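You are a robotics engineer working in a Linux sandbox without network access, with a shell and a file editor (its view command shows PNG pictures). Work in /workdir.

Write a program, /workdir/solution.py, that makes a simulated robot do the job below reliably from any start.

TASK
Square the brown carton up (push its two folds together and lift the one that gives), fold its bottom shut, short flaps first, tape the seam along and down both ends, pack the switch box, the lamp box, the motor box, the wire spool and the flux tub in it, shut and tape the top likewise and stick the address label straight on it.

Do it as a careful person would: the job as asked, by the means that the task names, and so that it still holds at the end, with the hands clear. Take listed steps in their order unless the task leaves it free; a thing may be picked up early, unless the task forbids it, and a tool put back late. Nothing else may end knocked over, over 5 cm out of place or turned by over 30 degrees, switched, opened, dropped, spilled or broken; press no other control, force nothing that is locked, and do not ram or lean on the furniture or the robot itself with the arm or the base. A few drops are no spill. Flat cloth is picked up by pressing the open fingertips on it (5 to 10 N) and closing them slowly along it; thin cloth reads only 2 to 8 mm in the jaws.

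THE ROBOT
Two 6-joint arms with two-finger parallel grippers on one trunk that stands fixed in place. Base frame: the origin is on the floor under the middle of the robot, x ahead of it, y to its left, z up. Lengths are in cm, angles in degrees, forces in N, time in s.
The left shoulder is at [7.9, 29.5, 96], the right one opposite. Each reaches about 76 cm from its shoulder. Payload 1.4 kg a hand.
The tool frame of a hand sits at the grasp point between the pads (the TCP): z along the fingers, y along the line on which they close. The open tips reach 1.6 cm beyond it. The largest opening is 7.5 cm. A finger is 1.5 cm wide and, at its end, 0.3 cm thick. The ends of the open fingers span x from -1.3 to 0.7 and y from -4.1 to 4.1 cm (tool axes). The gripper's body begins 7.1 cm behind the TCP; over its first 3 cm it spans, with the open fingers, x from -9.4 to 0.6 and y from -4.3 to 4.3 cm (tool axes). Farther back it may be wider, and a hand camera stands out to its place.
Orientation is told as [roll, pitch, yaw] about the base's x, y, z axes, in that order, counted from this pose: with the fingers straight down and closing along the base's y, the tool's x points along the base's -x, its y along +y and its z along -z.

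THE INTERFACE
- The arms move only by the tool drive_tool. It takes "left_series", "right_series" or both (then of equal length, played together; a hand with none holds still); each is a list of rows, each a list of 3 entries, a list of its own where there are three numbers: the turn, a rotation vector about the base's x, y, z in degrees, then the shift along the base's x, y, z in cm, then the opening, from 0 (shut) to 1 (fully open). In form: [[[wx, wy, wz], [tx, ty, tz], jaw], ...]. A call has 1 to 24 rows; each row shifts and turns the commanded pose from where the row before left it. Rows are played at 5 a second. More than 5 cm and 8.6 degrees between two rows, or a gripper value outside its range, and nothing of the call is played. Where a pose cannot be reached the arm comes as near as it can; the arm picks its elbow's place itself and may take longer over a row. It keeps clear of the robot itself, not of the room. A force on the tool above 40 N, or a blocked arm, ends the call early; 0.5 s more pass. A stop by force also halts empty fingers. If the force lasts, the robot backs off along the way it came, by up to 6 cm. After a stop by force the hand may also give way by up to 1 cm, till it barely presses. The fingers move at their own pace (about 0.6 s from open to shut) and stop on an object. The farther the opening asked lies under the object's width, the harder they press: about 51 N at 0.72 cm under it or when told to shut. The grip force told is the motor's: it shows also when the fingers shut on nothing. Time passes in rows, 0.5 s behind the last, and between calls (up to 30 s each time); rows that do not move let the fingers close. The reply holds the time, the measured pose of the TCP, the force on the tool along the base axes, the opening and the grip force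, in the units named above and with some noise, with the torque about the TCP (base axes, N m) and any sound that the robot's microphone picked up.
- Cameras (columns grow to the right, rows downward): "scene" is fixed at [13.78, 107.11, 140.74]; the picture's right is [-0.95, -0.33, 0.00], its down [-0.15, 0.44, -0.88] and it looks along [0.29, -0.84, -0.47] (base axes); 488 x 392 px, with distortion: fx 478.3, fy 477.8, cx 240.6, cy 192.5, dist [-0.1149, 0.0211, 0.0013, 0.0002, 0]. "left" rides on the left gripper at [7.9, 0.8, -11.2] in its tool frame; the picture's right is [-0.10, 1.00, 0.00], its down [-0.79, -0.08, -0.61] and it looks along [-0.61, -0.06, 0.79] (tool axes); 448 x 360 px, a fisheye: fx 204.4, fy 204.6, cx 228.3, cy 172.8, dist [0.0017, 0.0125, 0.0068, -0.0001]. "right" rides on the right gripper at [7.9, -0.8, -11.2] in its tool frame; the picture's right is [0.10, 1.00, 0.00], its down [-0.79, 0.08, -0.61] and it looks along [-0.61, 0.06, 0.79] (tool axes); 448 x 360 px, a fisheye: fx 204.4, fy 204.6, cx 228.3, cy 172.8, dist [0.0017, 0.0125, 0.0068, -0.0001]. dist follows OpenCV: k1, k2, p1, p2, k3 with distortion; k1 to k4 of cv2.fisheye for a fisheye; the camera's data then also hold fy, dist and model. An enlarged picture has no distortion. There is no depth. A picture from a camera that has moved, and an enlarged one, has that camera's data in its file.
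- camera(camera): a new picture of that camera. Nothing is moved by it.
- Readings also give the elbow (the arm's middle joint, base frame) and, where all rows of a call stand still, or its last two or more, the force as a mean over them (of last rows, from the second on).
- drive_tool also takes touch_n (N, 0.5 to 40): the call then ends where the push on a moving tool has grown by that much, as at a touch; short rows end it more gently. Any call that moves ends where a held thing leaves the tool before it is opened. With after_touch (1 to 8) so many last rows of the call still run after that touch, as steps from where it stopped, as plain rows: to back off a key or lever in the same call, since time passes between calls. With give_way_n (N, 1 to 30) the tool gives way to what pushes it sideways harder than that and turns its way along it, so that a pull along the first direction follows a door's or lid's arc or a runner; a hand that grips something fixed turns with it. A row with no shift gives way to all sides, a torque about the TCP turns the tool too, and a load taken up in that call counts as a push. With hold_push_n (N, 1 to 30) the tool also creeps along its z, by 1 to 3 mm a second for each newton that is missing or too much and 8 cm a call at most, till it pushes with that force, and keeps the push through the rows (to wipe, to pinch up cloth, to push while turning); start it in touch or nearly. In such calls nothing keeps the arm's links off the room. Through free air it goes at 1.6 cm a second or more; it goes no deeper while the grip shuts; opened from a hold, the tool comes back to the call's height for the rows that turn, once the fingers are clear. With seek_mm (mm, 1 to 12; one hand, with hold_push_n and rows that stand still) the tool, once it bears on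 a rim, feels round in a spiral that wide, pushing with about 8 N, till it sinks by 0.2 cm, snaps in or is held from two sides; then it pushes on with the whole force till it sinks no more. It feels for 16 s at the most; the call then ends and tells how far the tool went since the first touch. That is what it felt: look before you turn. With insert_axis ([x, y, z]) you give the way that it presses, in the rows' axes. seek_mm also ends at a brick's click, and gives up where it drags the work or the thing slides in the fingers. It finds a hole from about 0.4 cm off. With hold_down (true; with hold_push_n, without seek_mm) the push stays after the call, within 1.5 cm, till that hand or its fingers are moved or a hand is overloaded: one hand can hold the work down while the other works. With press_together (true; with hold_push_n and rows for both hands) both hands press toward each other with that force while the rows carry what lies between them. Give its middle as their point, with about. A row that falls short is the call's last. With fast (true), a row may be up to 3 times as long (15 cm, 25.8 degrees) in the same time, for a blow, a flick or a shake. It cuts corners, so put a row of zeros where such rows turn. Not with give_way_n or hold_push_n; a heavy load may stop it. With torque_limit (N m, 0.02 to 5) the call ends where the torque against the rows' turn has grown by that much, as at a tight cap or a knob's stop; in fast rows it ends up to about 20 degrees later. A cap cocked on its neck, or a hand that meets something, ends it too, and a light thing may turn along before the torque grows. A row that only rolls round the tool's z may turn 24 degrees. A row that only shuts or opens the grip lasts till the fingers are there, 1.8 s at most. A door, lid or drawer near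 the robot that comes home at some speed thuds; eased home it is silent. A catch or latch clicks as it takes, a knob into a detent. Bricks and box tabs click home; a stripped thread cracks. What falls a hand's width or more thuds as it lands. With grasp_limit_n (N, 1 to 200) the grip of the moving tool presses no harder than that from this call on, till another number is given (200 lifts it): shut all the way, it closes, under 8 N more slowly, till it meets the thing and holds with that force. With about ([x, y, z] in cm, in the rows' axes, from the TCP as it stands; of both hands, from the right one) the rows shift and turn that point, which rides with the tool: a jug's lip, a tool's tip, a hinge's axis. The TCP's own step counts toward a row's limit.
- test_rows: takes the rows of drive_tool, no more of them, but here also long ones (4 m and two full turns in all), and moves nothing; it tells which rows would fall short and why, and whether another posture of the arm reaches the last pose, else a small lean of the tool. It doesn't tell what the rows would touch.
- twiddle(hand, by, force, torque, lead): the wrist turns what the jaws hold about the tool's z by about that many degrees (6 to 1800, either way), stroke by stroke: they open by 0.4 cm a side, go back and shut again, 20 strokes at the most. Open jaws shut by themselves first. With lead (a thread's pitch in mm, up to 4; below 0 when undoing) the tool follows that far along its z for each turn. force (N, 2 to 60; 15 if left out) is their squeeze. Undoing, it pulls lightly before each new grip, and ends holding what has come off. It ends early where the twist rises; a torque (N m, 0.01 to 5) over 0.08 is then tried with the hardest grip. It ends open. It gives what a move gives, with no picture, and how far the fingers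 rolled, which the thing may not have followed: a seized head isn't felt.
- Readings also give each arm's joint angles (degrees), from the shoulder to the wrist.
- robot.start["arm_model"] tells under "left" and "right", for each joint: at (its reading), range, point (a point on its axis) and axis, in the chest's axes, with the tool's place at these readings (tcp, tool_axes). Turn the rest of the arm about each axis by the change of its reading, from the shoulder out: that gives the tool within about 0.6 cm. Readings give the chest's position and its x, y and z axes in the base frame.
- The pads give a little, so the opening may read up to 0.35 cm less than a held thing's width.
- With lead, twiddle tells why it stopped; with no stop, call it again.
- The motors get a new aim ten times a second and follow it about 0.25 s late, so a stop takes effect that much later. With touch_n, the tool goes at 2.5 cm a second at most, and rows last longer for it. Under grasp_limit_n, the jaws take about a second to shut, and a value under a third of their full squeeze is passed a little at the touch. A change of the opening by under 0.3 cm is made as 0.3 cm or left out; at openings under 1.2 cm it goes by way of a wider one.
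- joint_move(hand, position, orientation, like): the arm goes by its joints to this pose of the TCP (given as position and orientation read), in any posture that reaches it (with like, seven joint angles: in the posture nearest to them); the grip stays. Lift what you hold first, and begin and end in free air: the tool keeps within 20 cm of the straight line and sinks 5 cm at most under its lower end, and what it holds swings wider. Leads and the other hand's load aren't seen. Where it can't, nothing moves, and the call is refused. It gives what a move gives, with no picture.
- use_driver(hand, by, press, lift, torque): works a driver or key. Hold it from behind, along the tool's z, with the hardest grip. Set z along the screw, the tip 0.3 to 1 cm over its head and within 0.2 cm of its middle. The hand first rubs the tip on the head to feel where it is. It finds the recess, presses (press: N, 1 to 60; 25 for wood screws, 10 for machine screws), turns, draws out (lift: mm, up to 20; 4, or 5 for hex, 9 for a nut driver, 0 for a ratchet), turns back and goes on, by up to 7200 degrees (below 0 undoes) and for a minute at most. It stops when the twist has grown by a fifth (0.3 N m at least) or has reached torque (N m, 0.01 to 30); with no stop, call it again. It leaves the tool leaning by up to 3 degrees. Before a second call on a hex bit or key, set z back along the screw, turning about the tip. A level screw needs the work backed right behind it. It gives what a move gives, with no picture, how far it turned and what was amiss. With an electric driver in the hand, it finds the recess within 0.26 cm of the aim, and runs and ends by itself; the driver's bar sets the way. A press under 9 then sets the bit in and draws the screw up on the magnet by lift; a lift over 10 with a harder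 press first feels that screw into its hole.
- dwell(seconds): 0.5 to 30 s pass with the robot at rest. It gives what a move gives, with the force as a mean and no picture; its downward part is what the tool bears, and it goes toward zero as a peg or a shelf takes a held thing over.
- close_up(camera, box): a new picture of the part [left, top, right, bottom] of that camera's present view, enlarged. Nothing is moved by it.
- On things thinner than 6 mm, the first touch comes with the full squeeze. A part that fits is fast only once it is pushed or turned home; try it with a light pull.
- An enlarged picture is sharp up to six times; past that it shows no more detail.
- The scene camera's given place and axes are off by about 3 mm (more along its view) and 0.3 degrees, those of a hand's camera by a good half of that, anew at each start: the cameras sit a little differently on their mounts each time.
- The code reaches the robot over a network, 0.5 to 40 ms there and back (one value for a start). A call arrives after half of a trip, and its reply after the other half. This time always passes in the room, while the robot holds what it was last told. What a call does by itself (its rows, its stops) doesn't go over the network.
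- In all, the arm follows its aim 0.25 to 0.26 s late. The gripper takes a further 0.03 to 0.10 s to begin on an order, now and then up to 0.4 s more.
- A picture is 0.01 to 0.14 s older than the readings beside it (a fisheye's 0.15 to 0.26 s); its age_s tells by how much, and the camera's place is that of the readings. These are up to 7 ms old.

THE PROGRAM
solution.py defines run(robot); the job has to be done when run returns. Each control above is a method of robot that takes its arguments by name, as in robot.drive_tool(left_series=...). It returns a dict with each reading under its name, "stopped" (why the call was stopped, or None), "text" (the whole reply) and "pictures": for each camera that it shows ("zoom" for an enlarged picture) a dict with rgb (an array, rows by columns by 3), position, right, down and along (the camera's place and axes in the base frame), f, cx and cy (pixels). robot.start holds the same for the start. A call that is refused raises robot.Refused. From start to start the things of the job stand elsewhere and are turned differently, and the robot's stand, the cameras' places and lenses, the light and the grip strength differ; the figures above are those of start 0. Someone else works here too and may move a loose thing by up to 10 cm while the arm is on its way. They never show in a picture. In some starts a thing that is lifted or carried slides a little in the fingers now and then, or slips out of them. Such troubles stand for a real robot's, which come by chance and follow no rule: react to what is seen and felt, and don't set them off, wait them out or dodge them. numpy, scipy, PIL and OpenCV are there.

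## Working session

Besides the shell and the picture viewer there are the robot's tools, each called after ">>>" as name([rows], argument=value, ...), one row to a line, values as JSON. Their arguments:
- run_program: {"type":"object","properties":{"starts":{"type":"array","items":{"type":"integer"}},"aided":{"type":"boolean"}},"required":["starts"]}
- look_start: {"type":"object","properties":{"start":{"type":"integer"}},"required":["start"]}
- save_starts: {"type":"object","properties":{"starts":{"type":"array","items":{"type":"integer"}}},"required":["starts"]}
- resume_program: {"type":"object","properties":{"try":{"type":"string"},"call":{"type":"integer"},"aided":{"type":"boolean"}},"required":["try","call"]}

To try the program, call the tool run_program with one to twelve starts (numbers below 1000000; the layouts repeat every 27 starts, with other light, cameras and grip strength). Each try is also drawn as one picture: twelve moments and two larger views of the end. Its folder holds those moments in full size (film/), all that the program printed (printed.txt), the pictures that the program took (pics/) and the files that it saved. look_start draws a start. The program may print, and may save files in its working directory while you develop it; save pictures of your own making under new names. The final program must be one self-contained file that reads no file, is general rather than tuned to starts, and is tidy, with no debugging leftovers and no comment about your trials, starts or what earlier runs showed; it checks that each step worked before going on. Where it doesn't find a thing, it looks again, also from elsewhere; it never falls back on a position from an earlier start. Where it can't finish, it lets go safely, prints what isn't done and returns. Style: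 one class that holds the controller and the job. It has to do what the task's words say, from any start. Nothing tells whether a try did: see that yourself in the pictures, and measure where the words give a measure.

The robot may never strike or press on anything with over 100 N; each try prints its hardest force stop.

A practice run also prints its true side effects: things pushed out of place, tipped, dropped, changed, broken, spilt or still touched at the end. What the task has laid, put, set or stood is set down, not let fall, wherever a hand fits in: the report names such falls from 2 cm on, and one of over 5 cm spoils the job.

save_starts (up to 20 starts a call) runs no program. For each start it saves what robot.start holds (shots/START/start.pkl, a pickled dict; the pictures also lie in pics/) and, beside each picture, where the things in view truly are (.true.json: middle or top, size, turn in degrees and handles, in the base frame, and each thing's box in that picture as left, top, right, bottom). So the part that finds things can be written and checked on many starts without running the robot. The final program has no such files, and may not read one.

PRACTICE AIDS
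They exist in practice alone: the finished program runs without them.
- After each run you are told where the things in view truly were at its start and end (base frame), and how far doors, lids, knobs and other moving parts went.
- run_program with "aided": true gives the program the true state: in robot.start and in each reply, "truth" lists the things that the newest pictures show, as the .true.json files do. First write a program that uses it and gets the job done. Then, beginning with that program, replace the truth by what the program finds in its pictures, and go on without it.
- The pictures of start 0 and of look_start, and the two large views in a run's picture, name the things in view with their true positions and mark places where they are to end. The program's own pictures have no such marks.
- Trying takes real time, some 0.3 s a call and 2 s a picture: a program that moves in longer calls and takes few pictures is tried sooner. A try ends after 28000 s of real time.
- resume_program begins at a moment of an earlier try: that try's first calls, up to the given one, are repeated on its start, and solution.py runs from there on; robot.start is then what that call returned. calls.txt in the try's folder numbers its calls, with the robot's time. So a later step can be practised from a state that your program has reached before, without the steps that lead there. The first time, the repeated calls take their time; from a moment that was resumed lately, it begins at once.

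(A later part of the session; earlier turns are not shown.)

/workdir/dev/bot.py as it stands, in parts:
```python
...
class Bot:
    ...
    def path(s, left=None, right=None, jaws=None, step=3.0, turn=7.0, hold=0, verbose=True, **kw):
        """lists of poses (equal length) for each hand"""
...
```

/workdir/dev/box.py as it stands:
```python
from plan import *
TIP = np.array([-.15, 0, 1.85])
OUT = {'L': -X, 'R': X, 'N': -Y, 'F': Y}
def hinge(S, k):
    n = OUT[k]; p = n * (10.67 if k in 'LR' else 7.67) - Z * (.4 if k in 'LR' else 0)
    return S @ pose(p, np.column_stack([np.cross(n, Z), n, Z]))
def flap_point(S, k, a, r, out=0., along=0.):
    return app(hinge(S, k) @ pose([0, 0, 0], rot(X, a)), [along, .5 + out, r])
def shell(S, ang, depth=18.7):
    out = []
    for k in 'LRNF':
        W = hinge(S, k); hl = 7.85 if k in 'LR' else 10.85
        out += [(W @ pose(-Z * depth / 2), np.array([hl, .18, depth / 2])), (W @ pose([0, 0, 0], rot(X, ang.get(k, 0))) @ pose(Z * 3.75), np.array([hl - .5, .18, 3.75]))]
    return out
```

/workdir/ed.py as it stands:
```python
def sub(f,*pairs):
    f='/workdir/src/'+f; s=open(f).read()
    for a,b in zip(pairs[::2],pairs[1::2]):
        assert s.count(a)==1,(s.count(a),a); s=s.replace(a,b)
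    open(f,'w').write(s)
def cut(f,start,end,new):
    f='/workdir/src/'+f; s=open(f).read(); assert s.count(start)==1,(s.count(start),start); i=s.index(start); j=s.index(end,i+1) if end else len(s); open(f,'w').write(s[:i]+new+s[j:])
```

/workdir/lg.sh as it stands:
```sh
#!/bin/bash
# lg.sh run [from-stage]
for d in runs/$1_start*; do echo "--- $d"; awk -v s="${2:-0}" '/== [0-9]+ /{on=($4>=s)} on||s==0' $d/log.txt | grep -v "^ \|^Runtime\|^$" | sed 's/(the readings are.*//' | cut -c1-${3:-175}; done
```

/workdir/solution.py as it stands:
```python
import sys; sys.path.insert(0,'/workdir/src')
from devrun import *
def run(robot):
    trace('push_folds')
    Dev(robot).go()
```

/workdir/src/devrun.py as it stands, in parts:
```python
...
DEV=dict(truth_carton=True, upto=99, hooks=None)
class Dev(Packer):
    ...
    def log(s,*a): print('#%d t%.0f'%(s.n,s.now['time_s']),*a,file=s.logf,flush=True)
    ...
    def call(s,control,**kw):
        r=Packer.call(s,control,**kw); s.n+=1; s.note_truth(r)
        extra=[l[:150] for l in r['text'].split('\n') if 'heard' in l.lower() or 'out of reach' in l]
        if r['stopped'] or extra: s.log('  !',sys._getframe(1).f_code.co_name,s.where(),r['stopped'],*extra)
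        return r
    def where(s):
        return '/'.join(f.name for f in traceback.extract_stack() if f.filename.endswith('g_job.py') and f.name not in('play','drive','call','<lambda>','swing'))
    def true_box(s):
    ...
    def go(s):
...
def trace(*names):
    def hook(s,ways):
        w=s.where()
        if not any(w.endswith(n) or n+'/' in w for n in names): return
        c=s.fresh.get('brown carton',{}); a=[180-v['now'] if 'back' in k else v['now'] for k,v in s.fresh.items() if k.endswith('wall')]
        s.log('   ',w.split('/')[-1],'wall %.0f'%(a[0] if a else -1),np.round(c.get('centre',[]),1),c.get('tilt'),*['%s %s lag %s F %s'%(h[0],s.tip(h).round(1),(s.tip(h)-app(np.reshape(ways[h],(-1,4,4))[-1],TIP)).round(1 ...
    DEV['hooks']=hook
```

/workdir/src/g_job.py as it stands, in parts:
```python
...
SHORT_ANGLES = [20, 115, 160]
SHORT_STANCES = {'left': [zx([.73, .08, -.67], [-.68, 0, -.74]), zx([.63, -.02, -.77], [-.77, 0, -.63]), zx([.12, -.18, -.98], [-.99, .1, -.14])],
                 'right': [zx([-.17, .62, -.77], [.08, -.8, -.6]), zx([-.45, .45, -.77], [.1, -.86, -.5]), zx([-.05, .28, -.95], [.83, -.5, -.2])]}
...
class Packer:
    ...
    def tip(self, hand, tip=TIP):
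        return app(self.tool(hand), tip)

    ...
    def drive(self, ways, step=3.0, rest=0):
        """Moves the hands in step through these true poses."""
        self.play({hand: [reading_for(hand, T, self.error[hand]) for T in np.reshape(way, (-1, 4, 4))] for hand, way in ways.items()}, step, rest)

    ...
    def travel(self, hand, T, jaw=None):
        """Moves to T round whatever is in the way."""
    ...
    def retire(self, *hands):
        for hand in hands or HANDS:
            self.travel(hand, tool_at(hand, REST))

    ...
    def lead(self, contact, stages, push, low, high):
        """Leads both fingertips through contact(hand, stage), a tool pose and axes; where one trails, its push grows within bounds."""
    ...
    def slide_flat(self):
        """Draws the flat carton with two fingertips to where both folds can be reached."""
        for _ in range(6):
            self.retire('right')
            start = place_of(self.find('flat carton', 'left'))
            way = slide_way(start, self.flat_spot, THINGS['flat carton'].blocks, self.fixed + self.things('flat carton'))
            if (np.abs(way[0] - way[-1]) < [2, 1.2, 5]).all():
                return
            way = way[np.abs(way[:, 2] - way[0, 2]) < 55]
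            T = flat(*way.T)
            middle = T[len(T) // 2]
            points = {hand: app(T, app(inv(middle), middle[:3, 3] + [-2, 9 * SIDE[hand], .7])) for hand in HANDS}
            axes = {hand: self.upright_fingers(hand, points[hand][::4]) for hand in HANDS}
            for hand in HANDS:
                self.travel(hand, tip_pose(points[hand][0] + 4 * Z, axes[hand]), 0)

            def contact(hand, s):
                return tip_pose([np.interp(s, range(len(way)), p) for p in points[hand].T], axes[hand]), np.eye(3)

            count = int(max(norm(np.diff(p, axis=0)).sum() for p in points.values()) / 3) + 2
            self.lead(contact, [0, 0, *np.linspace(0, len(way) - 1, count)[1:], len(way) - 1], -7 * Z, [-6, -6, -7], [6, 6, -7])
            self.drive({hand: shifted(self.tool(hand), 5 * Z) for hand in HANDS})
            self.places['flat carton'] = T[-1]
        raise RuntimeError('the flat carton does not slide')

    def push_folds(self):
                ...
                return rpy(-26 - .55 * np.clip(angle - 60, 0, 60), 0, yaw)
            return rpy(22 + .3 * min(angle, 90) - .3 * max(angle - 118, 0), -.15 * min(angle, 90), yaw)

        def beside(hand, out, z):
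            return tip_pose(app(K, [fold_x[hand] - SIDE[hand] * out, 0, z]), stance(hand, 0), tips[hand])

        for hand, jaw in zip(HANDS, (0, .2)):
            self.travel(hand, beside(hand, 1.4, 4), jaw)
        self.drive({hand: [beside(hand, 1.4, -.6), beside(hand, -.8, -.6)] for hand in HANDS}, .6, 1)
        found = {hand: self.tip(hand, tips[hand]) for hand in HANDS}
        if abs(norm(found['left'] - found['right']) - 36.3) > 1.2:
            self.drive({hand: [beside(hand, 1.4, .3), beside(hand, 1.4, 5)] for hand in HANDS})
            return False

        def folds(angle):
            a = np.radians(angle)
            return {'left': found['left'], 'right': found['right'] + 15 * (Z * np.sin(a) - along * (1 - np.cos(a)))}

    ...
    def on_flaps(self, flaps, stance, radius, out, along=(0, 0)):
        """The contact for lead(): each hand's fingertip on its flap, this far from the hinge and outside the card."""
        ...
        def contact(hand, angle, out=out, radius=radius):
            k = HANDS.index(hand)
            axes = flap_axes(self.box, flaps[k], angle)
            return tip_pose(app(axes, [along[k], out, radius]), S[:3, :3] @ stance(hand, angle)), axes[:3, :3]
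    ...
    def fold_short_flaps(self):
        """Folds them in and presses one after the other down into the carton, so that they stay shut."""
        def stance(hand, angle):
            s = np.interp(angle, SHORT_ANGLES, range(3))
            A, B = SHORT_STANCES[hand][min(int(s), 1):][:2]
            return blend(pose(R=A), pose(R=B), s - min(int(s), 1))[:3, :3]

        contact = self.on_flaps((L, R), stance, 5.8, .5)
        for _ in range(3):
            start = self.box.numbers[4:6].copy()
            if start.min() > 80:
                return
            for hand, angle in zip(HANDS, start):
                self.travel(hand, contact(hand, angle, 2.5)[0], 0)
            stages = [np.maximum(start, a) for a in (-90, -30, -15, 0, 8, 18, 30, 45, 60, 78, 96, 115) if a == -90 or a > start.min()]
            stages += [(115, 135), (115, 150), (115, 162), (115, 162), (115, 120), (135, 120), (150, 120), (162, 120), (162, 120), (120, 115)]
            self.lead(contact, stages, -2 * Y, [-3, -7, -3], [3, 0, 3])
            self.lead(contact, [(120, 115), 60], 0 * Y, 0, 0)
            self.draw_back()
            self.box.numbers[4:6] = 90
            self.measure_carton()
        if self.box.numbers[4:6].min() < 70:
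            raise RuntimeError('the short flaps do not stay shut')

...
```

View /workdir/runs/079_start5/film.png

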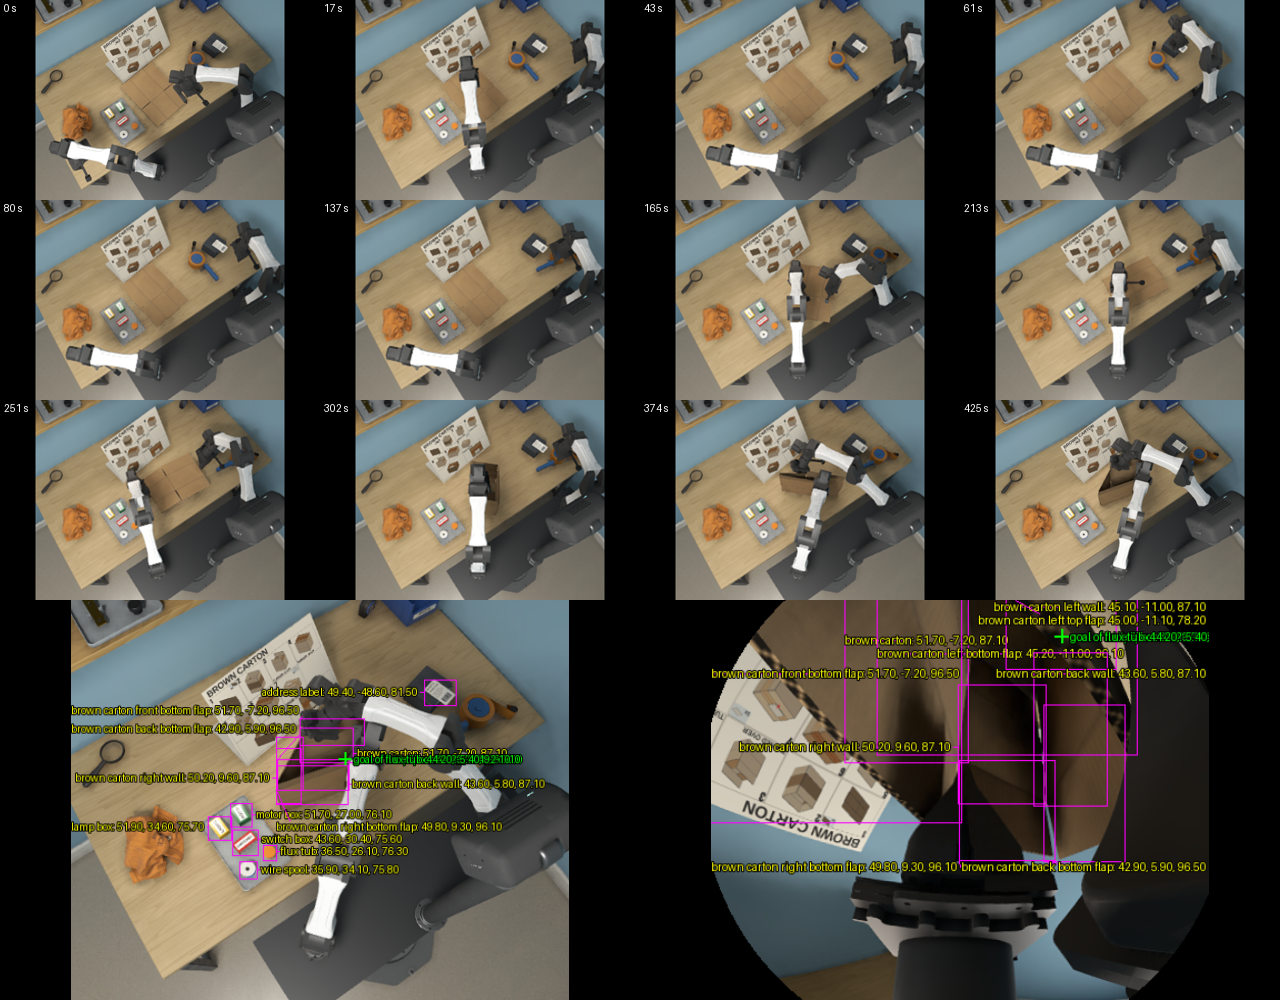

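```bash
cd /workdir; sed -n '118,129p;206,224p;330,345p' dev/job.py | cut -c1-330; grep -l "short_flaps\|fold2" runs/*/solution.py | tr '\n' ' '
```

```text
def rim(b):
    """frame at the middle of the upper rim: x along the seam to the right end, z up; the names of the flaps at -x, +x, -y, +y; their hinge frames"""
    C = carton(b); e = np.sign(C[2, 2]); x = C[:3, 0] * np.sign(C[0, 0] - C[1, 0]); x = unit(x * [1, 1, 0]); S = pose(C[:3, 3] + Z * 5.6, np.column_stack([x, np.cross(Z, x), Z]))
    th = np.radians(shear(b)); s = np.array([np.cos(th), -np.sin(th), 0]); F = {}
    for name, mid, along in (('front', -s * 7.67, X), ('back', s * 7.67, -X), ('left', -X * 10.67, -s), ('right', X * 10.67, s)):
        p = app(C, mid) + Z * (5.6 if name in ('front', 'back') else 5.2); n = C[:3, :3] @ np.cross(Z, along); n = unit(n * np.sign(n @ (p - C[:3, 3])) * [1, 1, 0]); l = app(inv(S), p)
        key = ('L' if l[0] < 0 else 'R') if name in ('left', 'right') else ('N' if l[1] < 0 else 'F')
        F[key] = ('brown carton %s %s flap' % (name, 'top' if e > 0 else 'bottom'), p - n * .17, n)
    return S, F
def on_flap(F, a, r, out=0.):
    t = np.radians(a); _, p, n = F
    return p + r * (Z * np.cos(t) - n * np.sin(t)) + (.35 + out) * (n * np.cos(t) + Z * np.sin(t))
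def keyed(S, keys, zxs):
    K = [S[:3, :3] @ zx(*k) for k in zxs]
    def R(a):
        s = np.interp(a, keys, range(len(keys))); i = min(int(s), len(keys) - 2); return turned(K[i], K[i + 1], s - i)
    return R
SHORT = {'left': [([0.73, 0.08, -0.67], [-0.68, -0.01, -0.74]), ([0.63, -0.02, -0.77], [-0.77, 0.01, -0.63]), ([0.12, -0.18, -0.98], [-0.99, 0.1, -0.14])],
         'right': [([-0.17, 0.62, -0.77], [0.08, -0.8, -0.6]), ([-0.45, 0.45, -0.77], [0.1, -0.86, -0.5]), ([-0.05, 0.28, -0.95], [0.83, -0.5, -0.2])]}
def fold2(b, S, spec, seq, r=5.8, f=2., most=7., say=True):
    """spec: hand -> (flap, along, orientation(a)); seq: pairs of angles"""
    bias = {h: np.array([0, -f, 0.]) for h in spec}
    for p0, p1 in zip(seq, seq[1:]):
        def at(h, a):
            k, along, R = spec[h]; p = flap_point(S, k, a, r, 0, along); W = hinge(S, k)[:3, :3] @ rot(X, a)
            return loaded(h, tip(p, R(a), TIP), W @ bias[h], p)
        b.mv(**{h: [at(h, x) for x in np.linspace(a0, a, 4)[1:]] for h, a0, a in zip(spec, p0, p1)}, step=1, verbose=False); txt = ''
        for (h, (k, along, R)), a in zip(spec.items(), p1):
            e = (hinge(S, k)[:3, :3] @ rot(X, a)).T @ (flap_point(S, k, a, r, 0, along) - tip_at(b, h))
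            bias[h] = np.clip(bias[h] + 1.6 * e, [-3, -most, -3], [3, 0, 3]); txt += ' %s e%s f%s' % (h[0], e.round(1), bias[h].round(1))
        if say: report(b, 'fold %s' % (p1,)); print('       ', txt)
def short_flaps(b, S, start=0):
    spec = {h: (k, 0, keyed(S, [20, 115, 160], SHORT[h])) for h, k in zip(H, 'LR')}
    if start:
        P = lambda h, d, z: tip(app(hinge(S, spec[h][0]), [0, d, z]), spec[h][2](0), TIP)
        for h in H: transit(b, h, P(h, 8, 5.3), jaw=0)
        for d, z in ((7, 4.3), (4.5, 4.5), (2.5, 5.3)): b.mv(**{h: P(h, d, z) for h in H}, step=1, verbose=False); report(b, 'gather')
    else: ready(b, S, spec, r=5.8)
    fold2(b, S, spec, [(a, a) for a in (0, 8, 18, 30, 45, 60, 78, 96, 115)] + [(115, 135), (115, 150), (115, 162), (115, 162), (115, 120), (135, 120), (150, 120), (162, 120), (162, 120), (120, 115)])
    fold2(b, S, spec, [(120, 115), (60, 60)], f=0, say=False); report(b, 'short done')
    b.mv(**{h: shifted(b.tcmd(h), -spec[h][2](60)[:, 2] * 5) for h in H}, verbose=False)
def long_flaps(b, S):
    spec = {h: (k, al, lambda a, R=R: S[:3, :3] @ R) for h, (k, al, R) in LONG.items()}
    ready(b, S, spec)
    fold2(b, S, spec, [(a, a) for a in (0, 10, 22, 36, 50, 65, 80, 92, 98, 98)], r=6, most=9)
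    fold2(b, S, spec, [(96, 96), (60, 60), (30, 30)], f=0, say=False)
    b.mv(**{h: shifted(b.tcmd(h), -spec[h][2](0)[:, 2] * 5) for h in H}, verbose=False); report(b, 'long done')
runs/044_start1/solution.py runs/045_start1/solution.py runs/067_start1/solution.py 
```

```bash
cd /workdir; cat runs/045_start1/solution.py | cut -c1-250; cut -c1-200 runs/045_start1/printed.txt | head -24; cat dev/box.py | head -9 | cut -c1-250; sed -n '204,205p' dev/job.py | cut -c1-250
```

```text
import sys; sys.path.insert(0,'/workdir/dev')
from job import *
def run(robot):
    b=TBot(robot,1); b.see([42,4,86],70); report(b); b.jaw['right']=0; b.jaw['left']=0
    S,F=rim(b); R=S[:3,:3]
    spec={'left':('F',-2,lambda a:R@zx([.6,-.45,-.62],[-.7,-.1,-.6])),
          'right':('N',-1,lambda a:R@zx([.2,.7,-.7],[-.3,-.6,-.7]))}
    ready(b,S,spec)
    fold2(b,S,spec,[(a,a) for a in (0,10,22,36,50,65,80,92,98,98)],r=6,most=9)
    b.see(S[:3,3],45)
    fold2(b,S,spec,[(96,96),(60,60),(30,30)],f=0,say=False)
    b.mv(**{h:shifted(b.tcmd(h),-spec[h][2](0)[:,2]*5) for h in H},verbose=False); b.see(S[:3,3],45); report(b,'off')
#2  [44.8  3.1 87.1] x[ 0.73 -0.69  0.  ] z[-0. -0. -1.] w87 bb=-5 fb=-1 ft=0 lb=88 lt=0 rb=91 rt=0 
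   route left 3 5.4s
   route right 4 9.8s
#6 fold (10, 10) [45.5  2.5 87.1] x[ 0.82 -0.57 -0.  ] z[-0.  0. -1.] w87 bb=1 bt=1 fb=6 ft=0 lb=88 lt=0 rb=91 
         l e[0.3 0.  0.1] f[ 0.4 -2.   0.1] r e[-0.  -0.1 -0.2] f[-0.  -2.1 -0.3]
#7 fold (22, 22) [45.6  2.6 87.1] x[ 0.83 -0.57 -0.  ] z[-0.  0. -1.] w87 bb=8 bt=1 fb=9 ft=0 lb=88 lt=0 rb=91 
         l e[ 0.1 -0.6  0.2] f[ 0.6 -2.9  0.4] r e[ 0.2 -0.6  1. ] f[ 0.3 -3.2  1.3]
#8 fold (36, 36) [46.   2.6 87.1] x[ 0.85 -0.53 -0.  ] z[-0.  0. -1.] w88 bb=15 bt=1 fb=20 ft=0 lb=88 lt=0 rb=91 
         l e[-0.  -1.4  0.5] f[ 0.6 -5.1  1.2] r e[ 0.3 -0.7  0.3] f[ 0.8 -4.3  1.7]
#9 fold (50, 50) [46.1  2.7 87.1] x[ 0.85 -0.53 -0.  ] z[-0.  0. -1.] w87 bb=39 bt=1 fb=35 ft=0 lb=88 lt=0 rb=91 
         l e[-0.3 -0.5  0.2] f[ 0.1 -5.9  1.5] r e[ 0.  -0.5 -0.1] f[ 0.8 -5.1  1.6]
#10 fold (65, 65) [46.   2.7 87.1] x[ 0.85 -0.53 -0.  ] z[-0.  0. -1.] w87 bb=57 bt=1 fb=51 ft=-0 lb=89 lt=0 rb=91 
         l e[-0.5 -0.4  0.2] f[-0.7 -6.5  1.8] r e[-0.1 -0.7 -0.2] f[ 0.6 -6.2  1.3]
#11 fold (80, 80) [45.8  2.8 87.1] x[ 0.85 -0.53 -0.  ] z[-0.  0. -1.] w89 bb=77 bt=1 fb=72 ft=0 lb=89 lt=0 rb=91 
         l e[-0.1  0.1  0. ] f[-0.9 -6.4  1.9] r e[-0.3 -0.5 -0.1] f[ 0.1 -6.9  1.1]
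#12 fold (92, 92) [45.6  2.8 87.1] x[ 0.85 -0.53 -0.  ] z[-0.  0. -1.] w91 bb=90 bt=0 fb=90 ft=1 lb=90 lt=0 rb=91 
         l e[ 0.7  0.1 -0.8] f[ 0.3 -6.3  0.6] r e[-0.2 -0.1 -0. ] f[-0.2 -7.1  1.1]
#13 fold (98, 98) [45.6  2.8 87.1] x[ 0.85 -0.53 -0.  ] z[-0.  0. -1.] w91 bb=90 bt=0 fb=90 ft=1 lb=90 lt=0 rb=91 
         l e[ 0.2 -0.5 -0.3] f[ 0.6 -7.1  0.1] r e[-0.  -0.7 -0.2] f[-0.2 -8.3  0.8]
#14 fold (98, 98) [45.6  2.8 87.1] x[ 0.85 -0.53 -0.  ] z[-0.  0. -1.] w91 bb=90 bt=0 fb=90 ft=1 lb=90 lt=0 rb=91 
         l e[ 0.1 -0.4 -0.1] f[ 0.8 -7.8 -0.1] r e[ 0.  -0.7 -0.1] f[-0.2 -9.   0.6]
#19 off [45.7  2.9 87.1] x[ 0.85 -0.53 -0.  ] z[-0.  0. -1.] w90 bb=51 bt=1 fb=51 ft=1 lb=88 lt=0 rb=91 
from plan import *
TIP = np.array([-.15, 0, 1.85])
OUT = {'L': -X, 'R': X, 'N': -Y, 'F': Y}
def hinge(S, k):
    n = OUT[k]; p = n * (10.67 if k in 'LR' else 7.67) - Z * (.4 if k in 'LR' else 0)
    return S @ pose(p, np.column_stack([np.cross(n, Z), n, Z]))
def flap_point(S, k, a, r, out=0., along=0.):
    return app(hinge(S, k) @ pose([0, 0, 0], rot(X, a)), [along, .5 + out, r])
def shell(S, ang, depth=18.7):
def ready(b, S, spec, a=0, r=6.2, out=2):
    for h, (k, along, R) in spec.items(): transit(b, h, tip(flap_point(S, k, a, r, out, along), R(a), TIP), jaw=0)
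```

```bash
cd /workdir; for r in 044 067; do cat runs/${r}_start1/solution.py | cut -c1-250 | tail -n +3; cut -c1-170 runs/${r}_start1/printed.txt | head -16; done
```

```text
def run(robot):
    b=TBot(robot,1); b.see([42,4,86],70); report(b); b.jaw['right']=0; b.jaw['left']=0
    S,F=rim(b); R=S[:3,:3]
    spec={h:(k,0,keyed(S,[20,115,160],SHORT[h])) for h,k in zip(H,'LR')}
    fold2(b,S,spec,[(a,a) for a in (0,8,18,30,45,60,78,96,115)]+[(115,135),(115,150),(115,162),(115,162),(115,120),(135,120),(150,120),(162,120),(162,120),(120,115)])
    fold2(b,S,spec,[(120,115),(60,60)],f=0,say=False)
    b.see(S[:3,3],45); report(b,'off')
#2  [45.2  2.1 87.1] x[ 0.73 -0.68 -0.  ] z[-0. -0. -1.] w93 bb=-3 fb=-0 ft=1 lb=9 lt=0 rb=0 rt=0 
#3 fold (8, 8) [44.9  2.6 87.1] x[ 0.74 -0.68  0.  ] z[-0. -0. -1.] w88 bb=-3 fb=-0 ft=1 lb=13 lt=0 rb=4 rt=0 
         l e[ 0.   0.5 -0.6] f[ 0.  -1.2 -1. ] r e[-0.   0.6 -0.2] f[-0.  -1.1 -0.4]
#4 fold (18, 18) [44.9  2.5 87.1] x[ 0.74 -0.68 -0.  ] z[-0. -0. -1.] w88 bb=-3 fb=-0 ft=1 lb=15 lt=0 rb=5 rt=0 
         l e[ 0.1 -0.3  0.8] f[ 0.2 -1.6  0.4] r e[-0.1 -0.4  0.3] f[-0.2 -1.7  0. ]
#5 fold (30, 30) [45.   2.3 87.1] x[ 0.74 -0.68  0.  ] z[-0. -0. -1.] w86 bb=-3 fb=-0 ft=1 lb=24 lt=0 rb=10 rt=0 
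         l e[-0.1 -0.3 -0. ] f[-0.1 -2.1  0.3] r e[-0.1 -1.1  0.4] f[-0.3 -3.4  0.7]
#6 fold (45, 45) [44.9  2.6 87.1] x[ 0.74 -0.68 -0.  ] z[-0. -0. -1.] w84 bb=-3 fb=-2 ft=1 lb=39 lt=0 rb=17 rt=0 
         l e[ 0.  -0.3  0.1] f[ 0.  -2.6  0.5] r e[ 0.1 -1.6  0.4] f[-0.2 -6.   1.4]
#7 fold (60, 60) [44.9  2.6 87.1] x[ 0.73 -0.68  0.  ] z[-0. -0. -1.] w84 bb=-4 fb=-3 ft=1 lb=51 lt=0 rb=52 rt=0 
         l e[ 0.1 -0.5  0.2] f[ 0.1 -3.3  0.8] r e[ 0.2 -0.1 -0.2] f[ 0.1 -6.2  1.1]
#8 fold (78, 78) [44.9  2.5 87.1] x[ 0.72 -0.69 -0.  ] z[-0. -0. -1.] w86 bb=-5 fb=-3 ft=1 lb=68 lt=0 rb=75 rt=0 
         l e[-0.  -0.6  0.1] f[ 0.1 -4.3  1. ] r e[-0.1  0.1 -0.1] f[ 0.  -6.   0.9]
#9 fold (96, 96) [45.   2.5 87.1] x[ 0.72 -0.7   0.  ] z[-0. -0. -1.] w88 bb=-5 fb=-2 ft=1 lb=95 lt=0 rb=103 rt=0 
         l e[-0.1  0.1  0.1] f[-0.1 -4.2  1.1] r e[-0.3  0.8 -0.3] f[-0.5 -4.8  0.4]
#10 fold (115, 115) [45.   2.5 87.1] x[ 0.72 -0.69  0.  ] z[-0. -0. -1.] w88 bb=-5 fb=-2 ft=0 lb=115 lt=0 rb=120 rt=0 
def run(robot):
    b=TBot(robot,1)
    b.pic('scene'); S,_=rim(b); b.memo['S']=S
    short_flaps(b,S,-40); b.see([45,2,85],55); b.cam('left'); S,_=rim(b)
    long_flaps(b,S)
    b.see([45,2,85],55); report(b)
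    b.dump()
STATE nearest 4 2.70830701401321
   route left 3 8.8s
#5 gather [44.1  2.5 79.7] x[ 0.77 -0.63 -0.  ] z[0. 0. 1.] w89 bt=1 ft=-1 lb=90 lt=-39 rb=90 rt=-41 
#6 gather [44.1  2.5 79.7] x[ 0.77 -0.63 -0.  ] z[ 0. -0.  1.] w89 bt=1 ft=-1 lb=90 lt=-39 rb=90 rt=-39 
#7 gather [44.1  2.5 79.7] x[ 0.77 -0.63 -0.  ] z[ 0. -0.  1.] w89 bt=1 ft=-1 lb=90 lt=-21 rb=90 rt=-26 
#8 fold (8, 8) [44.1  2.5 79.7] x[ 0.77 -0.63 -0.  ] z[-0. -0.  1.] w89 bt=1 ft=-1 lb=90 lt=5 rb=90 rt=6 
         l e[-0.1  0.   0.1] f[-0.1 -2.   0.2] r e[0.  0.2 0. ] f[ 0.1 -1.7  0. ]
#9 fold (18, 18) [44.1  2.5 79.7] x[ 0.77 -0.63 -0.  ] z[-0. -0.  1.] w89 bt=1 ft=-1 lb=90 lt=13 rb=90 rt=11 
         l e[ 0.  -0.1  0.1] f[-0.1 -2.1  0.4] r e[ 0.  -0.3  0.1] f[ 0.1 -2.1  0.2]
#10 fold (30, 30) [44.1  2.5 79.7] x[ 0.77 -0.63 -0.  ] z[-0. -0.  1.] w89 bt=1 ft=-1 lb=90 lt=25 rb=90 rt=25 
         l e[-0.   0.  -0.2] f[-0.1 -2.   0.2] r e[-0.1 -0.2  0.1] f[-0.1 -2.4  0.4]
#11 fold (45, 45) [44.1  2.5 79.7] x[ 0.77 -0.63 -0.  ] z[-0. -0.  1.] w89 bt=1 ft=-1 lb=90 lt=37 rb=90 rt=37 
         l e[ 0.  -0.1 -0.2] f[-0.  -2.2 -0.1] r e[-0.1 -0.5  0.1] f[-0.2 -3.1  0.5]
#12 fold (60, 60) [44.1  2.5 79.7] x[ 0.77 -0.63 -0.  ] z[-0. -0.  1.] w89 bt=1 ft=-1 lb=90 lt=51 rb=90 rt=53 
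         l e[-0.1 -0.2 -0.2] f[-0.1 -2.6 -0.4] r e[-0.1 -0.4  0.1] f[-0.5 -3.8  0.7]
#13 fold (78, 78) [44.1  2.5 79.7] x[ 0.77 -0.63 -0.  ] z[-0. -0.  1.] w89 bt=1 ft=-1 lb=90 lt=70 rb=90 rt=74 
```

```bash
cd /workdir; for r in 033 034 035 036 037 038 039 040 041 042 043; do echo "== $r"; grep -h " w[0-9]" runs/${r}_start*/printed.txt | sed 's/\[[^]]*\]//g' | cut -c1-100 | sed -n '1,3p;$p'; done; cat runs/043_start1/solution.py | tail -n +3 | cut -c1-220
```

```text
== 033
#2   x z w85 bb=0 bt=0 lb=0 lt=0 rb=0 rt=0 
#5 squeezed  x z w65 bb=0 fb=0 lb=0 lt=0 rb=0 rt=0 
#6 0 8.0  x z w59 bb=0 fb=0 lb=0 lt=0 rb=0 
#15   x z w71 bb=0 lb=0 lt=0 rb=0 rt=0 
== 034
#2   x z w85 bb=0 bt=0 lb=0 lt=0 rb=0 rt=0 
#2   x z w85 bb=0 bt=0 lb=0 lt=0 rb=0 rt=0 
== 035
#2   x z w85 bb=0 bt=0 lb=0 lt=0 rb=0 rt=0 
#4 at flap  x z w58 bb=2 bt=0 fb=0 lb=0 lt=0 rb=0 
#5 pinched  x z w65 bb=-4 bt=0 fb=0 lb=0 lt=0 rb=0 
#13   x z w66 bb=2 fb=0 lb=0 lt=-1 rb=-1 
== 036
#2   x z w85 bb=0 bt=0 lb=0 lt=0 rb=0 rt=0 
#6 pushed  x z w74 bb=0 fb=0 ft=0 lb=0 lt=0 rb=0 
#10 at flap  x z w74 bb=0 bt=0 fb=0 lb=0 rb=0 
#19   x z w74 bb=-3 bt=-0 fb=0 lb=0 rb=0 
== 037
#2   x z w72 bb=-3 bt=0 fb=0 lb=0 lt=0 rb=0 
#5 fold 20  x z w70 bb=-3 fb=0 lb=6 lt=0 rb=7 rt=0 
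#6 fold 40  x z w60 bb=-3 fb=-3 lb=10 lt=0 rb=11 rt=0 
#11 off  x z w66 bb=-5 fb=-1 lb=1 lt=0 rb=2 rt=0 
== 038
#2   x z w72 bb=1 bt=0 fb=0 lb=0 rb=0 rt=0 
#4 fold 15  x z w77 bb=1 bt=-0 fb=0 lb=6 lt=0 rb=0 
#5 fold 30  x z w82 bb=1 bt=-0 fb=0 lb=8 lt=0 rb=0 
#25 off  x z w61 bb=0 bt=0 fb=-2 lb=9 rb=2 
== 039
#2   x z w97 bb=1 bt=-0 fb=-0 lb=9 rb=0 
#4 turned  x z w87 bb=-5 bt=-0 fb=-0 lb=9 rb=0 
#7 off  x z w86 bb=-4 bt=-0 fb=-0 lb=9 rb=0 
#21 off  x z w61 bb=-2 bt=-1 fb=-2 lb=7 rb=-2 
== 040
#2   x z w97 bb=1 bt=-0 fb=-0 lb=9 rb=0 
#5 off  x z w95 bb=-3 fb=-0 lb=9 lt=0 rb=0 
#5 off  x z w95 bb=-3 fb=-0 lb=9 lt=0 rb=0 
== 041
#2   x z w95 bb=-3 bt=-0 fb=-0 lb=9 rb=0 
#6 touch  x z w93 bb=-3 fb=-0 lb=9 rb=0 rt=0 
#7 fold 10  x z w88 bb=-3 fb=-0 lb=16 rb=6 rt=0 
#17 off  x z w88 bb=-3 fb=-2 lb=56 rb=20 rt=0 
== 042
#2   x z w93 bb=-3 fb=-0 lb=9 rb=0 rt=0 
#3 fold 8  x z w88 bb=-3 fb=-0 lb=13 rb=4 rt=0 
#4 fold 16  x z w88 bb=-3 fb=-0 lb=18 rb=5 rt=0 
#19 off  x z w87 bb=-3 fb=-1 lb=70 lt=0 rb=89 
== 043
#2   x z w87 bb=-3 fb=-1 ft=1 lb=70 lt=0 rb=89 rt=0 
#7 fold 8  x z w89 bb=1 bt=1 fb=6 ft=1 lb=70 lt=0 rb=82 
#8 fold 16  x z w90 bb=4 bt=1 fb=8 ft=1 lb=70 lt=0 rb=82 
#20 off  x z w88 bb=1 fb=1 ft=-4 lb=71 rb=82 
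def run(robot):
    b=TBot(robot,1); b.see([42,4,86],70); report(b); b.jaw['right']=0; b.jaw['left']=0
    S,F=rim(b); R=S[:3,:3]
    spec={'left':('F',-2,lambda a:R@zx([.6,-.45,-.62],[-.7,-.1,-.6])),
          'right':('N',-1,lambda a:R@zx([.2,.7,-.7],[-.3,-.6,-.7]))}
    b.mv(right=shifted(b.tcmd('right'),[0,-3,5]),left=shifted(b.tcmd('left'),[-2,2,5]),verbose=False)
    ready(b,S,spec)
    fold(b,S,spec,(0,8,16,28,40,52,64,76,88,96),r=6,most=9)
    b.see(S[:3,3],45)
    fold(b,S,spec,(96,60,30),f=0,say=False)
    b.mv(**{h:shifted(b.tcmd(h),-spec[h][2](0)[:,2]*5) for h in H},verbose=False); b.see(S[:3,3],45); report(b,'off')
```

```bash
cd /workdir; cat > solution.py <<'E'
import sys; sys.path.insert(0,'/workdir/src')
from devrun import *
def wall(s):
    s.call('camera',camera='scene'); return [round(180-v['now'] if 'back' in k else v['now'],1) for k,v in s.fresh.items() if k.endswith('wall')][:1]
def run(robot):
    trace('stand_up'); DEV['upto']=4
    d=Dev(robot)
    for i in range(3): d.log('wall',wall(d)); d.call('dwell',seconds=10)
    d.go()
    for i in range(3): d.log('wall',wall(d)); d.call('dwell',seconds=10)
E
sed -n '1,200p' runs/038_start1/solution.py | tail -n +3 | cut -c1-220; sed 's/\[[^]]*\]//g' runs/038_start1/printed.txt | cut -c1-100 | head -30
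```

```text
def run(robot):
    b=TBot(robot,1); b.see([42,4,86],70); report(b)
    fold_one(b,'right','L',(15,30,45,60,80,100,120))
    fold_one(b,'right','R',(15,30,60,90,120))
#2   x z w72 bb=1 bt=0 fb=0 lb=0 rb=0 rt=0 
   choose right  z  margin 35 gap -1.2
   route right 4 11.6s
#4 fold 15  x z w77 bb=1 bt=-0 fb=0 lb=6 lt=0 rb=0 
        
#5 fold 30  x z w82 bb=1 bt=-0 fb=0 lb=8 lt=0 rb=0 
        
#6 fold 45  x z w85 bb=1 bt=-0 fb=0 lb=12 lt=0 rb=0 
        
#7 fold 60  x z w88 bb=1 bt=-0 fb=0 lb=15 lt=0 rb=0 
        
#8 fold 80  x z w94 bb=1 bt=-0 fb=0 lb=19 lt=0 rb=0 
        
#9 fold 100  x z w94 bb=1 bt=-0 fb=0 lb=21 lt=0 rb=0 
        
#10 fold 120  x z w94 bb=1 bt=0 fb=4 lb=22 lt=0 rb=0 
        
#12 back  x z w96 bb=1 bt=-0 fb=-0 lb=16 lt=0 rb=0 
#13 off  x z w97 bb=1 bt=-0 fb=-0 lb=9 lt=0 rb=0 
#14 off  x z w97 bb=1 bt=-0 fb=-0 lb=9 lt=0 rb=0 
   choose right  z  margin 7 gap 0.4
   route right 4 12.6s
#17 fold 15  x z w86 bb=1 bt=-0 fb=-0 lb=9 rb=3 rt=0 
        
#18 fold 30  x z w83 bb=1 bt=-0 fb=-0 lb=9 rb=3 rt=0 
        
#19 fold 60  x z w70 bb=1 bt=-0 fb=-1 lb=9 rb=5 rt=0 
        
#20 fold 90  x z w67 bb=0 bt=0 fb=-1 lb=9 rb=6 rt=0 
        
```

>>> resume_program(try="079_start1", call=111, aided=true)

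```text
start 1: the program ran to its end; ended at 308 s after 25 calls; force stops 0; side effects: none; picture: runs/080_start1/film.png
truly, at the start (base frame, cm): brown carton middle [52.3, 15.6, 74.2], turned -91.0 degrees; switch box middle [48.6, 40.3, 75.6], turned -82.0 degrees; brown carton inside top [47.3, 15.6, 81.8], turned -91.0 degrees; lamp box middle [56.7, 44.7, 75.7], turned 7.0 degrees; motor box middle [56.8, 37.1, 76.1], turned 2.0 degrees; wire spool middle [40.8, 43.7, 75.8], turned 95.0 degrees; flux tub middle [41.6, 35.7, 76.3], turned -85.0 degrees; address label middle [60.3, -36.1, 81.5], turned -87.0 degrees; brown carton back bottom flap middle [42.8, 0.7, 75.1], turned to 0.0 degrees (shut 90.0, open 0.0); brown carton front bottom flap middle [42.9, 15.7, 74.2], turned to 0.0 degrees (shut 90.0, open 0.0); brown carton left bottom flap middle [43.3, 18.7, 74.8], turned to 0.0 degrees (shut 90.0, open 0.0); brown carton back wall middle [52.1, 0.6, 75.1], turned to 178.0 degrees (shut 90.0, open 0.0); brown carton left wall middle [52.3, 18.6, 74.8], turned to 2.0 degrees (shut 90.0, open 0.0); order tray middle [49.1, 40.3, 74.6], turned -85.0 degrees; blue tape gun middle [51.7, -18.1, 76.9], turned 11.0 degrees; brown carton back top flap middle [61.5, 0.5, 75.1], turned to 0.0 degrees (shut 90.0, open 0.0)
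truly, at the end (base frame, cm): brown carton middle [37.4, -5.0, 87.1], turned -35.0 degrees; switch box middle [48.6, 40.3, 75.6], turned -82.0 degrees; brown carton inside top [41.8, 1.3, 92.1], turned -35.0 degrees; lamp box middle [56.7, 44.7, 75.7], turned 7.0 degrees; motor box middle [56.8, 37.1, 76.1], turned 2.0 degrees; wire spool middle [40.8, 43.7, 75.8], turned 95.0 degrees; flux tub middle [41.6, 35.7, 76.3], turned -85.0 degrees; address label middle [60.3, -36.1, 81.5], turned -87.0 degrees; brown carton front bottom flap middle [37.4, -5.0, 96.5], turned to 0.6 degrees (shut 90.0, open 0.0); brown carton left bottom flap middle [33.9, 6.8, 96.1], turned to 0.0 degrees (shut 90.0, open 0.0); brown carton back bottom flap middle [47.9, 6.3, 96.5], turned to -1.3 degrees (shut 90.0, open 0.0); brown carton right bottom flap middle [51.3, -5.6, 96.1], turned to 0.0 degrees (shut 90.0, open 0.0); brown carton left wall middle [33.9, 6.8, 87.1], turned to 82.1 degrees (shut 90.0, open 0.0); brown carton back wall middle [47.8, 6.3, 87.1], turned to 97.9 degrees (shut 90.0, open 0.0); brown carton right wall middle [51.3, -5.5, 87.1], turned to 82.1 degrees (shut 90.0, open 0.0); brown carton front top flap middle [37.5, -4.9, 77.8], turned to 1.5 degrees (shut 90.0, open 0.0)
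truly, parts that move: brown carton back bottom flap turns from 90 (shut) to 0 (open) degrees: 0 at the start, -14.6 to 1.2 on the way, -1.3 at the end; brown carton front bottom flap turns from 90 (shut) to 0 (open) degrees: 0 at the start, 0 to 0.6 on the way, 0.6 at the end; brown carton left bottom flap turns from 90 (shut) to 0 (open) degrees: 0 at the start, 0 to 0 on the way, 0 at the end; brown carton back wall turns from 90 (shut) to 0 (open) degrees: 178 at the start, 45 to 178 on the way, 97.9 at the end; brown carton left wall turns from 90 (shut) to 0 (open) degrees: 2 at the start, 2 to 135 on the way, 82.1 at the end; brown carton back top flap turns from 90 (shut) to 0 (open) degrees: 0 at the start, 0 to 0 on the way, -0 at the end; brown carton left top flap turns from 90 (shut) to 0 (open) degrees: 0 at the start, 0 to 0 on the way, 0 at the end; brown carton front top flap turns from 90 (shut) to 0 (open) degrees: 0 at the start, 0 to 1.5 on the way, 1.5 at the end
done
```

```bash
cd /workdir; ./lg.sh 080 0 150
```

```text
--- runs/080_start1
#0 t216 resume (np.float64(0.04449489742782786), '/workdir/runs/079_start1/state_03.pkl')
#1 t216 wall [88.3]
#3 t227 wall [88.3]
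#5 t237 wall [88.3]
#6 t248 == 3 standing it bottom up real 32 cpu 0
#10 t261     arrive wall 88 [46.   7.2 74.2] 0 l [35.9  7.1 89. ] lag [-0.1  0.1  0.1] F [-2.  1.  3.]
#11 t262   beyond reach left stand_up -3 [33. 54. 14. 92. 93. -9.]
#12 t268     stand_up wall 86 [37.8 -4.8 87.3] 84 l [48.3  5.8 99. ] lag [ 0.1  0.1 -0.4] F [ 9. -6.  4.]
#13 t269     stand_up wall 82 [37.4 -5.  87.2] 90 l [48.5  5.8 97.3] lag [0.3 0.1 0.4] F [ 4. -2.  3.]
#15 t272     stand_up wall 82 [37.4 -5.  87.1] 90 l [ 47.    6.6 101.7] lag [ 0.1 -0.1  0.1] F [-8.  3. -5.]
#19 t277   carton true [ 42.6   0.6 -35.2   7.7   0.    0.    0.6  -1.3] tilt 0 dz 0.0  off [ 0.4 -0.6  0.2 -6.1  0.   0.  -0.6  1.3]
#19 t277 == done real 71 cpu 1
#20 t277 wall [82.1]
#22 t287 wall [82.1]
#24 t298 wall [82.1]
```

```bash
cd /workdir; python - <<'E'
from ed import *
sub('g_job.py',"""        self.drive({hand: [beside(hand, 1.4, -.6), beside(hand, -.8, -.6)] for hand in HANDS}, .6, 1)
""","""        self.drive({hand: beside(hand, 1.4, -.8) for hand in HANDS}, .8, 2)
        clear = {hand: self.tip(hand, tips[hand])[2] - TABLE + .3 for hand in HANDS}
        self.drive({hand: [beside(hand, out, clear[hand]) for out in (1.4, -1)] for hand in HANDS}, .6, 1)
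""",
"""        for _ in range(6):
            self.retire('right')""","""        for attempt in range(6):
            self.retire('right')""",
"< [2, 1.2, 5]).all()","< np.array([2, 1.2, 5]) * (1 + attempt / 3)).all()",
"zx([.73, .08, -.67], [-.68, 0, -.74]), zx([.63, -.02, -.77], [-.77, 0, -.63])","zy([.73, 0, -.67], Y), zy([.63, 0, -.77], Y)")
cut('g_job.py',"""        contact = self.on_flaps((L, R), stance, 5.8, .5)""","""            self.lead(contact, [(120, 115), 60]""","""        contact = self.on_flaps((L, R), stance, 5.8, .5)
        for _ in range(3):
            start = self.box.numbers[4:6].copy()
            if start.min() > 80:
                return
            self.box.numbers[3] = 0
            for hand, angle, jaw in zip(HANDS, start, (.95, 0)):
                self.travel(hand, contact(hand, angle, 2.8)[0], jaw)
            bounds = [-3, -7, -3], [3, 0, 3]
            self.lead(contact, [start] + [np.maximum(start, a) for a in (-30, -15, 0, 4, 10, 18, 30, 45, 60, 78, 96) if a >= start.min()], -2 * Y, *bounds)
            self.jaw['left'] = 0
            self.lead(contact, [96, 115, (115, 135), (115, 150), (115, 162), (115, 162), (115, 120), (135, 120), (150, 120), (162, 120), (162, 120), (120, 115)], -4 * Y, *bounds)
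""")
sub('devrun.py',"any(w.endswith(n) or n+'/' in w for n in names)","any(n in w for n in names)",
"np.round(c.get('centre',[]),1),c.get('tilt'),","(s.true_box() or s.box).numbers.round(0) if s.box else np.round(c.get('centre',[]),1),")
E
cat > solution.py <<'E'
import sys; sys.path.insert(0,'/workdir/src')
from devrun import *
def run(robot):
    trace('fold_short'); 
    Dev(robot).go()
E
python -c "
import sys; sys.path.insert(0,'src')
from lib import *
print(zx([.73, .08, -.67], [-.68, 0, -.74]), zy([.73, 0, -.67], Y))"
```

```text
[[-0.68 -0.06  0.73]
 [ 0.    1.    0.08]
 [-0.74  0.05 -0.67]] [[-0.68  0.    0.74]
 [ 0.    1.    0.  ]
 [-0.74  0.   -0.68]]
```

>>> resume_program(try="079_start1", call=124, aided=true)

```text
start 1: the program ran to its end; ended at 282 s after 20 calls; force stops 1, the hardest at 40 N; side effects: parcel right bottom is still touched; parcel left bottom is still touched; picture: runs/081_start1/film.png
truly, at the start (base frame, cm): brown carton middle [52.3, 15.6, 74.2], turned -91.0 degrees; switch box middle [48.6, 40.3, 75.6], turned -82.0 degrees; brown carton inside top [47.3, 15.6, 81.8], turned -91.0 degrees; lamp box middle [56.7, 44.7, 75.7], turned 7.0 degrees; motor box middle [56.8, 37.1, 76.1], turned 2.0 degrees; wire spool middle [40.8, 43.7, 75.8], turned 95.0 degrees; flux tub middle [41.6, 35.7, 76.3], turned -85.0 degrees; address label middle [60.3, -36.1, 81.5], turned -87.0 degrees; brown carton back bottom flap middle [42.8, 0.7, 75.1], turned to 0.0 degrees (shut 90.0, open 0.0); brown carton front bottom flap middle [42.9, 15.7, 74.2], turned to 0.0 degrees (shut 90.0, open 0.0); brown carton left bottom flap middle [43.3, 18.7, 74.8], turned to 0.0 degrees (shut 90.0, open 0.0); brown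 carton back wall middle [52.1, 0.6, 75.1], turned to 178.0 degrees (shut 90.0, open 0.0); brown carton left wall middle [52.3, 18.6, 74.8], turned to 2.0 degrees (shut 90.0, open 0.0); order tray middle [49.1, 40.3, 74.6], turned -85.0 degrees; blue tape gun middle [51.7, -18.1, 76.9], turned 11.0 degrees; brown carton back top flap middle [61.5, 0.5, 75.1], turned to 0.0 degrees (shut 90.0, open 0.0)
truly, at the end (base frame, cm): brown carton middle [39.2, -9.3, 87.1], turned -21.0 degrees; switch box middle [48.6, 40.3, 75.6], turned -82.0 degrees; brown carton inside top [42.0, -2.2, 92.1], turned -21.0 degrees; lamp box middle [56.7, 44.7, 75.7], turned 7.0 degrees; motor box middle [56.8, 37.1, 76.1], turned 2.0 degrees; wire spool middle [40.8, 43.7, 75.8], turned 95.0 degrees; flux tub middle [41.6, 35.7, 76.3], turned -85.0 degrees; address label middle [60.3, -36.1, 81.5], turned -87.0 degrees; brown carton right bottom flap middle [51.1, -5.4, 95.4], turned to 35.9 degrees (shut 90.0, open 0.0); brown carton left bottom flap middle [35.1, 0.0, 95.3], turned to 38.0 degrees (shut 90.0, open 0.0); brown carton right wall middle [53.0, -6.5, 87.1], turned to 81.1 degrees (shut 90.0, open 0.0); brown carton left wall middle [33.1, 1.2, 87.1], turned to 81.1 degrees (shut 90.0, open 0.0); brown carton back bottom flap middle [47.1, 4.5, 96.5], turned to -9.1 degrees (shut 90.0, open 0.0); brown carton back wall middle [46.8, 4.0, 87.1], turned to 98.9 degrees (shut 90.0, open 0.0); brown carton front bottom flap middle [39.1, -9.6, 96.5], turned to -4.0 degrees (shut 90.0, open 0.0); brown carton left top flap middle [33.0, 1.3, 78.1], turned to -1.1 degrees (shut 90.0, open 0.0)
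truly, parts that move: brown carton back bottom flap turns from 90 (shut) to 0 (open) degrees: 0 at the start, -22.4 to 1.4 on the way, -9.1 at the end; brown carton front bottom flap turns from 90 (shut) to 0 (open) degrees: 0 at the start, -14.6 to 0.6 on the way, -4 at the end; brown carton left bottom flap turns from 90 (shut) to 0 (open) degrees: 0 at the start, 0 to 57.3 on the way, 38 at the end; brown carton back wall turns from 90 (shut) to 0 (open) degrees: 178 at the start, 91.7 to 178 on the way, 98.9 at the end; brown carton left wall turns from 90 (shut) to 0 (open) degrees: 2 at the start, 2 to 88.3 on the way, 81.1 at the end; brown carton back top flap turns from 90 (shut) to 0 (open) degrees: 0 at the start, 0 to 0 on the way, -0 at the end; brown carton right wall turns from 90 (shut) to 0 (open) degrees: 88.3 at the start, 81.1 to 88.3 on the way, 81.1 at the end; brown carton right bottom flap turns from 90 (shut) to 0 (open) degrees: 0 at the start, 0 to 65.1 on the way, 35.9 at the end
FAILED 4 RuntimeError('an arm was stopped: stopped in row 3 (left hand): the force on the tool passed its lim
```

```bash
cd /workdir; ./lg.sh 081 0 190 | sed 's/lag \[[^]]*\]//g'
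```

```text
--- runs/081_start1
#0 t246 resume (np.float64(0.16570084511520083), '/workdir/runs/079_start1/state_04.pkl')
#0 t246 == 4 folding the short flaps of the bottom real 0 cpu 0
#3 t254     lead wall 82 [ 42.  -0. -27.   8.   3.   2.   1.  -1.] l [34.   6.7 98.6]  F [-1.  1. -2.] r [51.1 -5.5 97.8]  F [ 2. -0.  1.]
#4 t255     lead wall 82 [ 42.  -0. -27.   8.   2.   2.   1.  -1.] l [33.8  6.9 97.9]  F [-2.  1. -0.] r [51.4 -5.4 98.1]  F [2. 0. 0.]
#5 t257     lead wall 81 [ 42.  -0. -27.   9.   3.   3.   1.  -1.] l [34.1  6.6 97.8]  F [-2.  2.  0.] r [51.4 -5.4 98.1]  F [5. 1. 2.]
#6 t258     lead wall 78 [ 42.  -1. -23.  12.   7.   7.   1.  -2.] l [34.6  6.  97.5]  F [-4.  3. -1.] r [51.  -5.1 98.1]  F [ 5. -1.  0.]
#7 t259     lead wall 73 [ 42.  -1. -22.  16.  11.  13.  -1.  -2.] l [35.1  5.3 97.1]  F [-5.  2. -0.] r [50.7 -4.8 97.9]  F [-5. -4. -2.]
#8 t261     lead wall 69 [ 42.  -2. -20.  21.  18.  28.  -4.  -9.] l [36.   4.6 96.6]  F [-7.  4.  2.] r [49.7 -4.1 97.5]  F [11. -2.  5.]
#9 t263     lead wall 70 [ 42.  -2. -20.  20.  26.  41.  -7. -14.] l [36.5  4.4 95.5]  F [-10.   5.   8.] r [49.  -3.7 96.8]  F [ 7. -4.  8.]
#10 t264     lead wall 74 [ 43.  -2. -20.  16.  40.  51. -11. -18.] l [37.6  4.  94.9]  F [-10.   7.  10.] r [48.8 -3.5 96. ]  F [-1. -7.  9.]
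#11 t266     lead wall 74 [ 43.  -2. -20.  16.  47.  56. -15. -21.] l [37.9  3.8 94.1]  F [-11.   7.  18.] r [48.7 -3.5 95.6]  F [ 0. -4. 15.]
#12 t267     lead wall 76 [ 44.  -3. -17.  13.  50.  62. -13. -22.] l [38.9  4.6 93.8]  F [-8.  8. 21.] r [49.8 -3.7 95.1]  F [-1. -5. 16.]
#13 t269     lead wall 78 [ 44.  -3. -16.  12.  52.  65. -12. -22.] l [38.9  4.1 93.7]  F [-8.  8. 24.] r [51.  -4.2 94. ]  F [-2. -4. 20.]
#14 t271     lead wall 79 [ 43.  -5. -17.  11.  52.  65. -11. -20.] l [38.3  2.2 93.5]  F [-6.  7. 20.] r [53.  -6.5 92.5]  F [-1. -2. 16.]
#15 t273     lead wall 79 [ 43.  -5. -16.  11.  52.  64. -11. -20.] l [38.5  2.4 93.5]  F [-8.  5. 19.] r [53.4 -6.5 92.4]  F [-1. -2. 14.]
#16 t274     lead wall 79 [ 43.  -5. -16.  11.  52.  64. -11. -19.] l [38.6  2.5 93.4]  F [-6.  4. 19.] r [53.2 -6.5 92.3]  F [ 1. -3. 14.]
#17 t277     lead wall 79 [ 43.  -5. -16.  11.  53.  64. -11. -19.] l [38.7  2.9 93.5]  F [-9.  5. 20.] r [53.4 -6.  92.7]  F [14. -5. 10.]
#18 t279     lead wall 79 [ 43.  -5. -16.  11.  56.  64. -13. -19.] l [38.7  3.1 93.2]  F [-6.  3. 23.] r [53.4 -5.9 92.7]  F [ 9. -6. 10.]
#19 t280     lead wall 79 [ 44.  -4. -16.  11.  57.  57. -14. -19.] l [38.1  4.  92.7]  F [-6.  1. 26.] r [53.6 -5.4 92.9]  F [ 9. -6.  8.]
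#20 t282   ! play fold_short_flaps/lead stopped in row 3 (left hand): the force on the tool passed its limit at 40 N 
#20 t282 FAILED folding the short flaps of the bottom  r=Packer.drive(s,ways,*a,**k)
```

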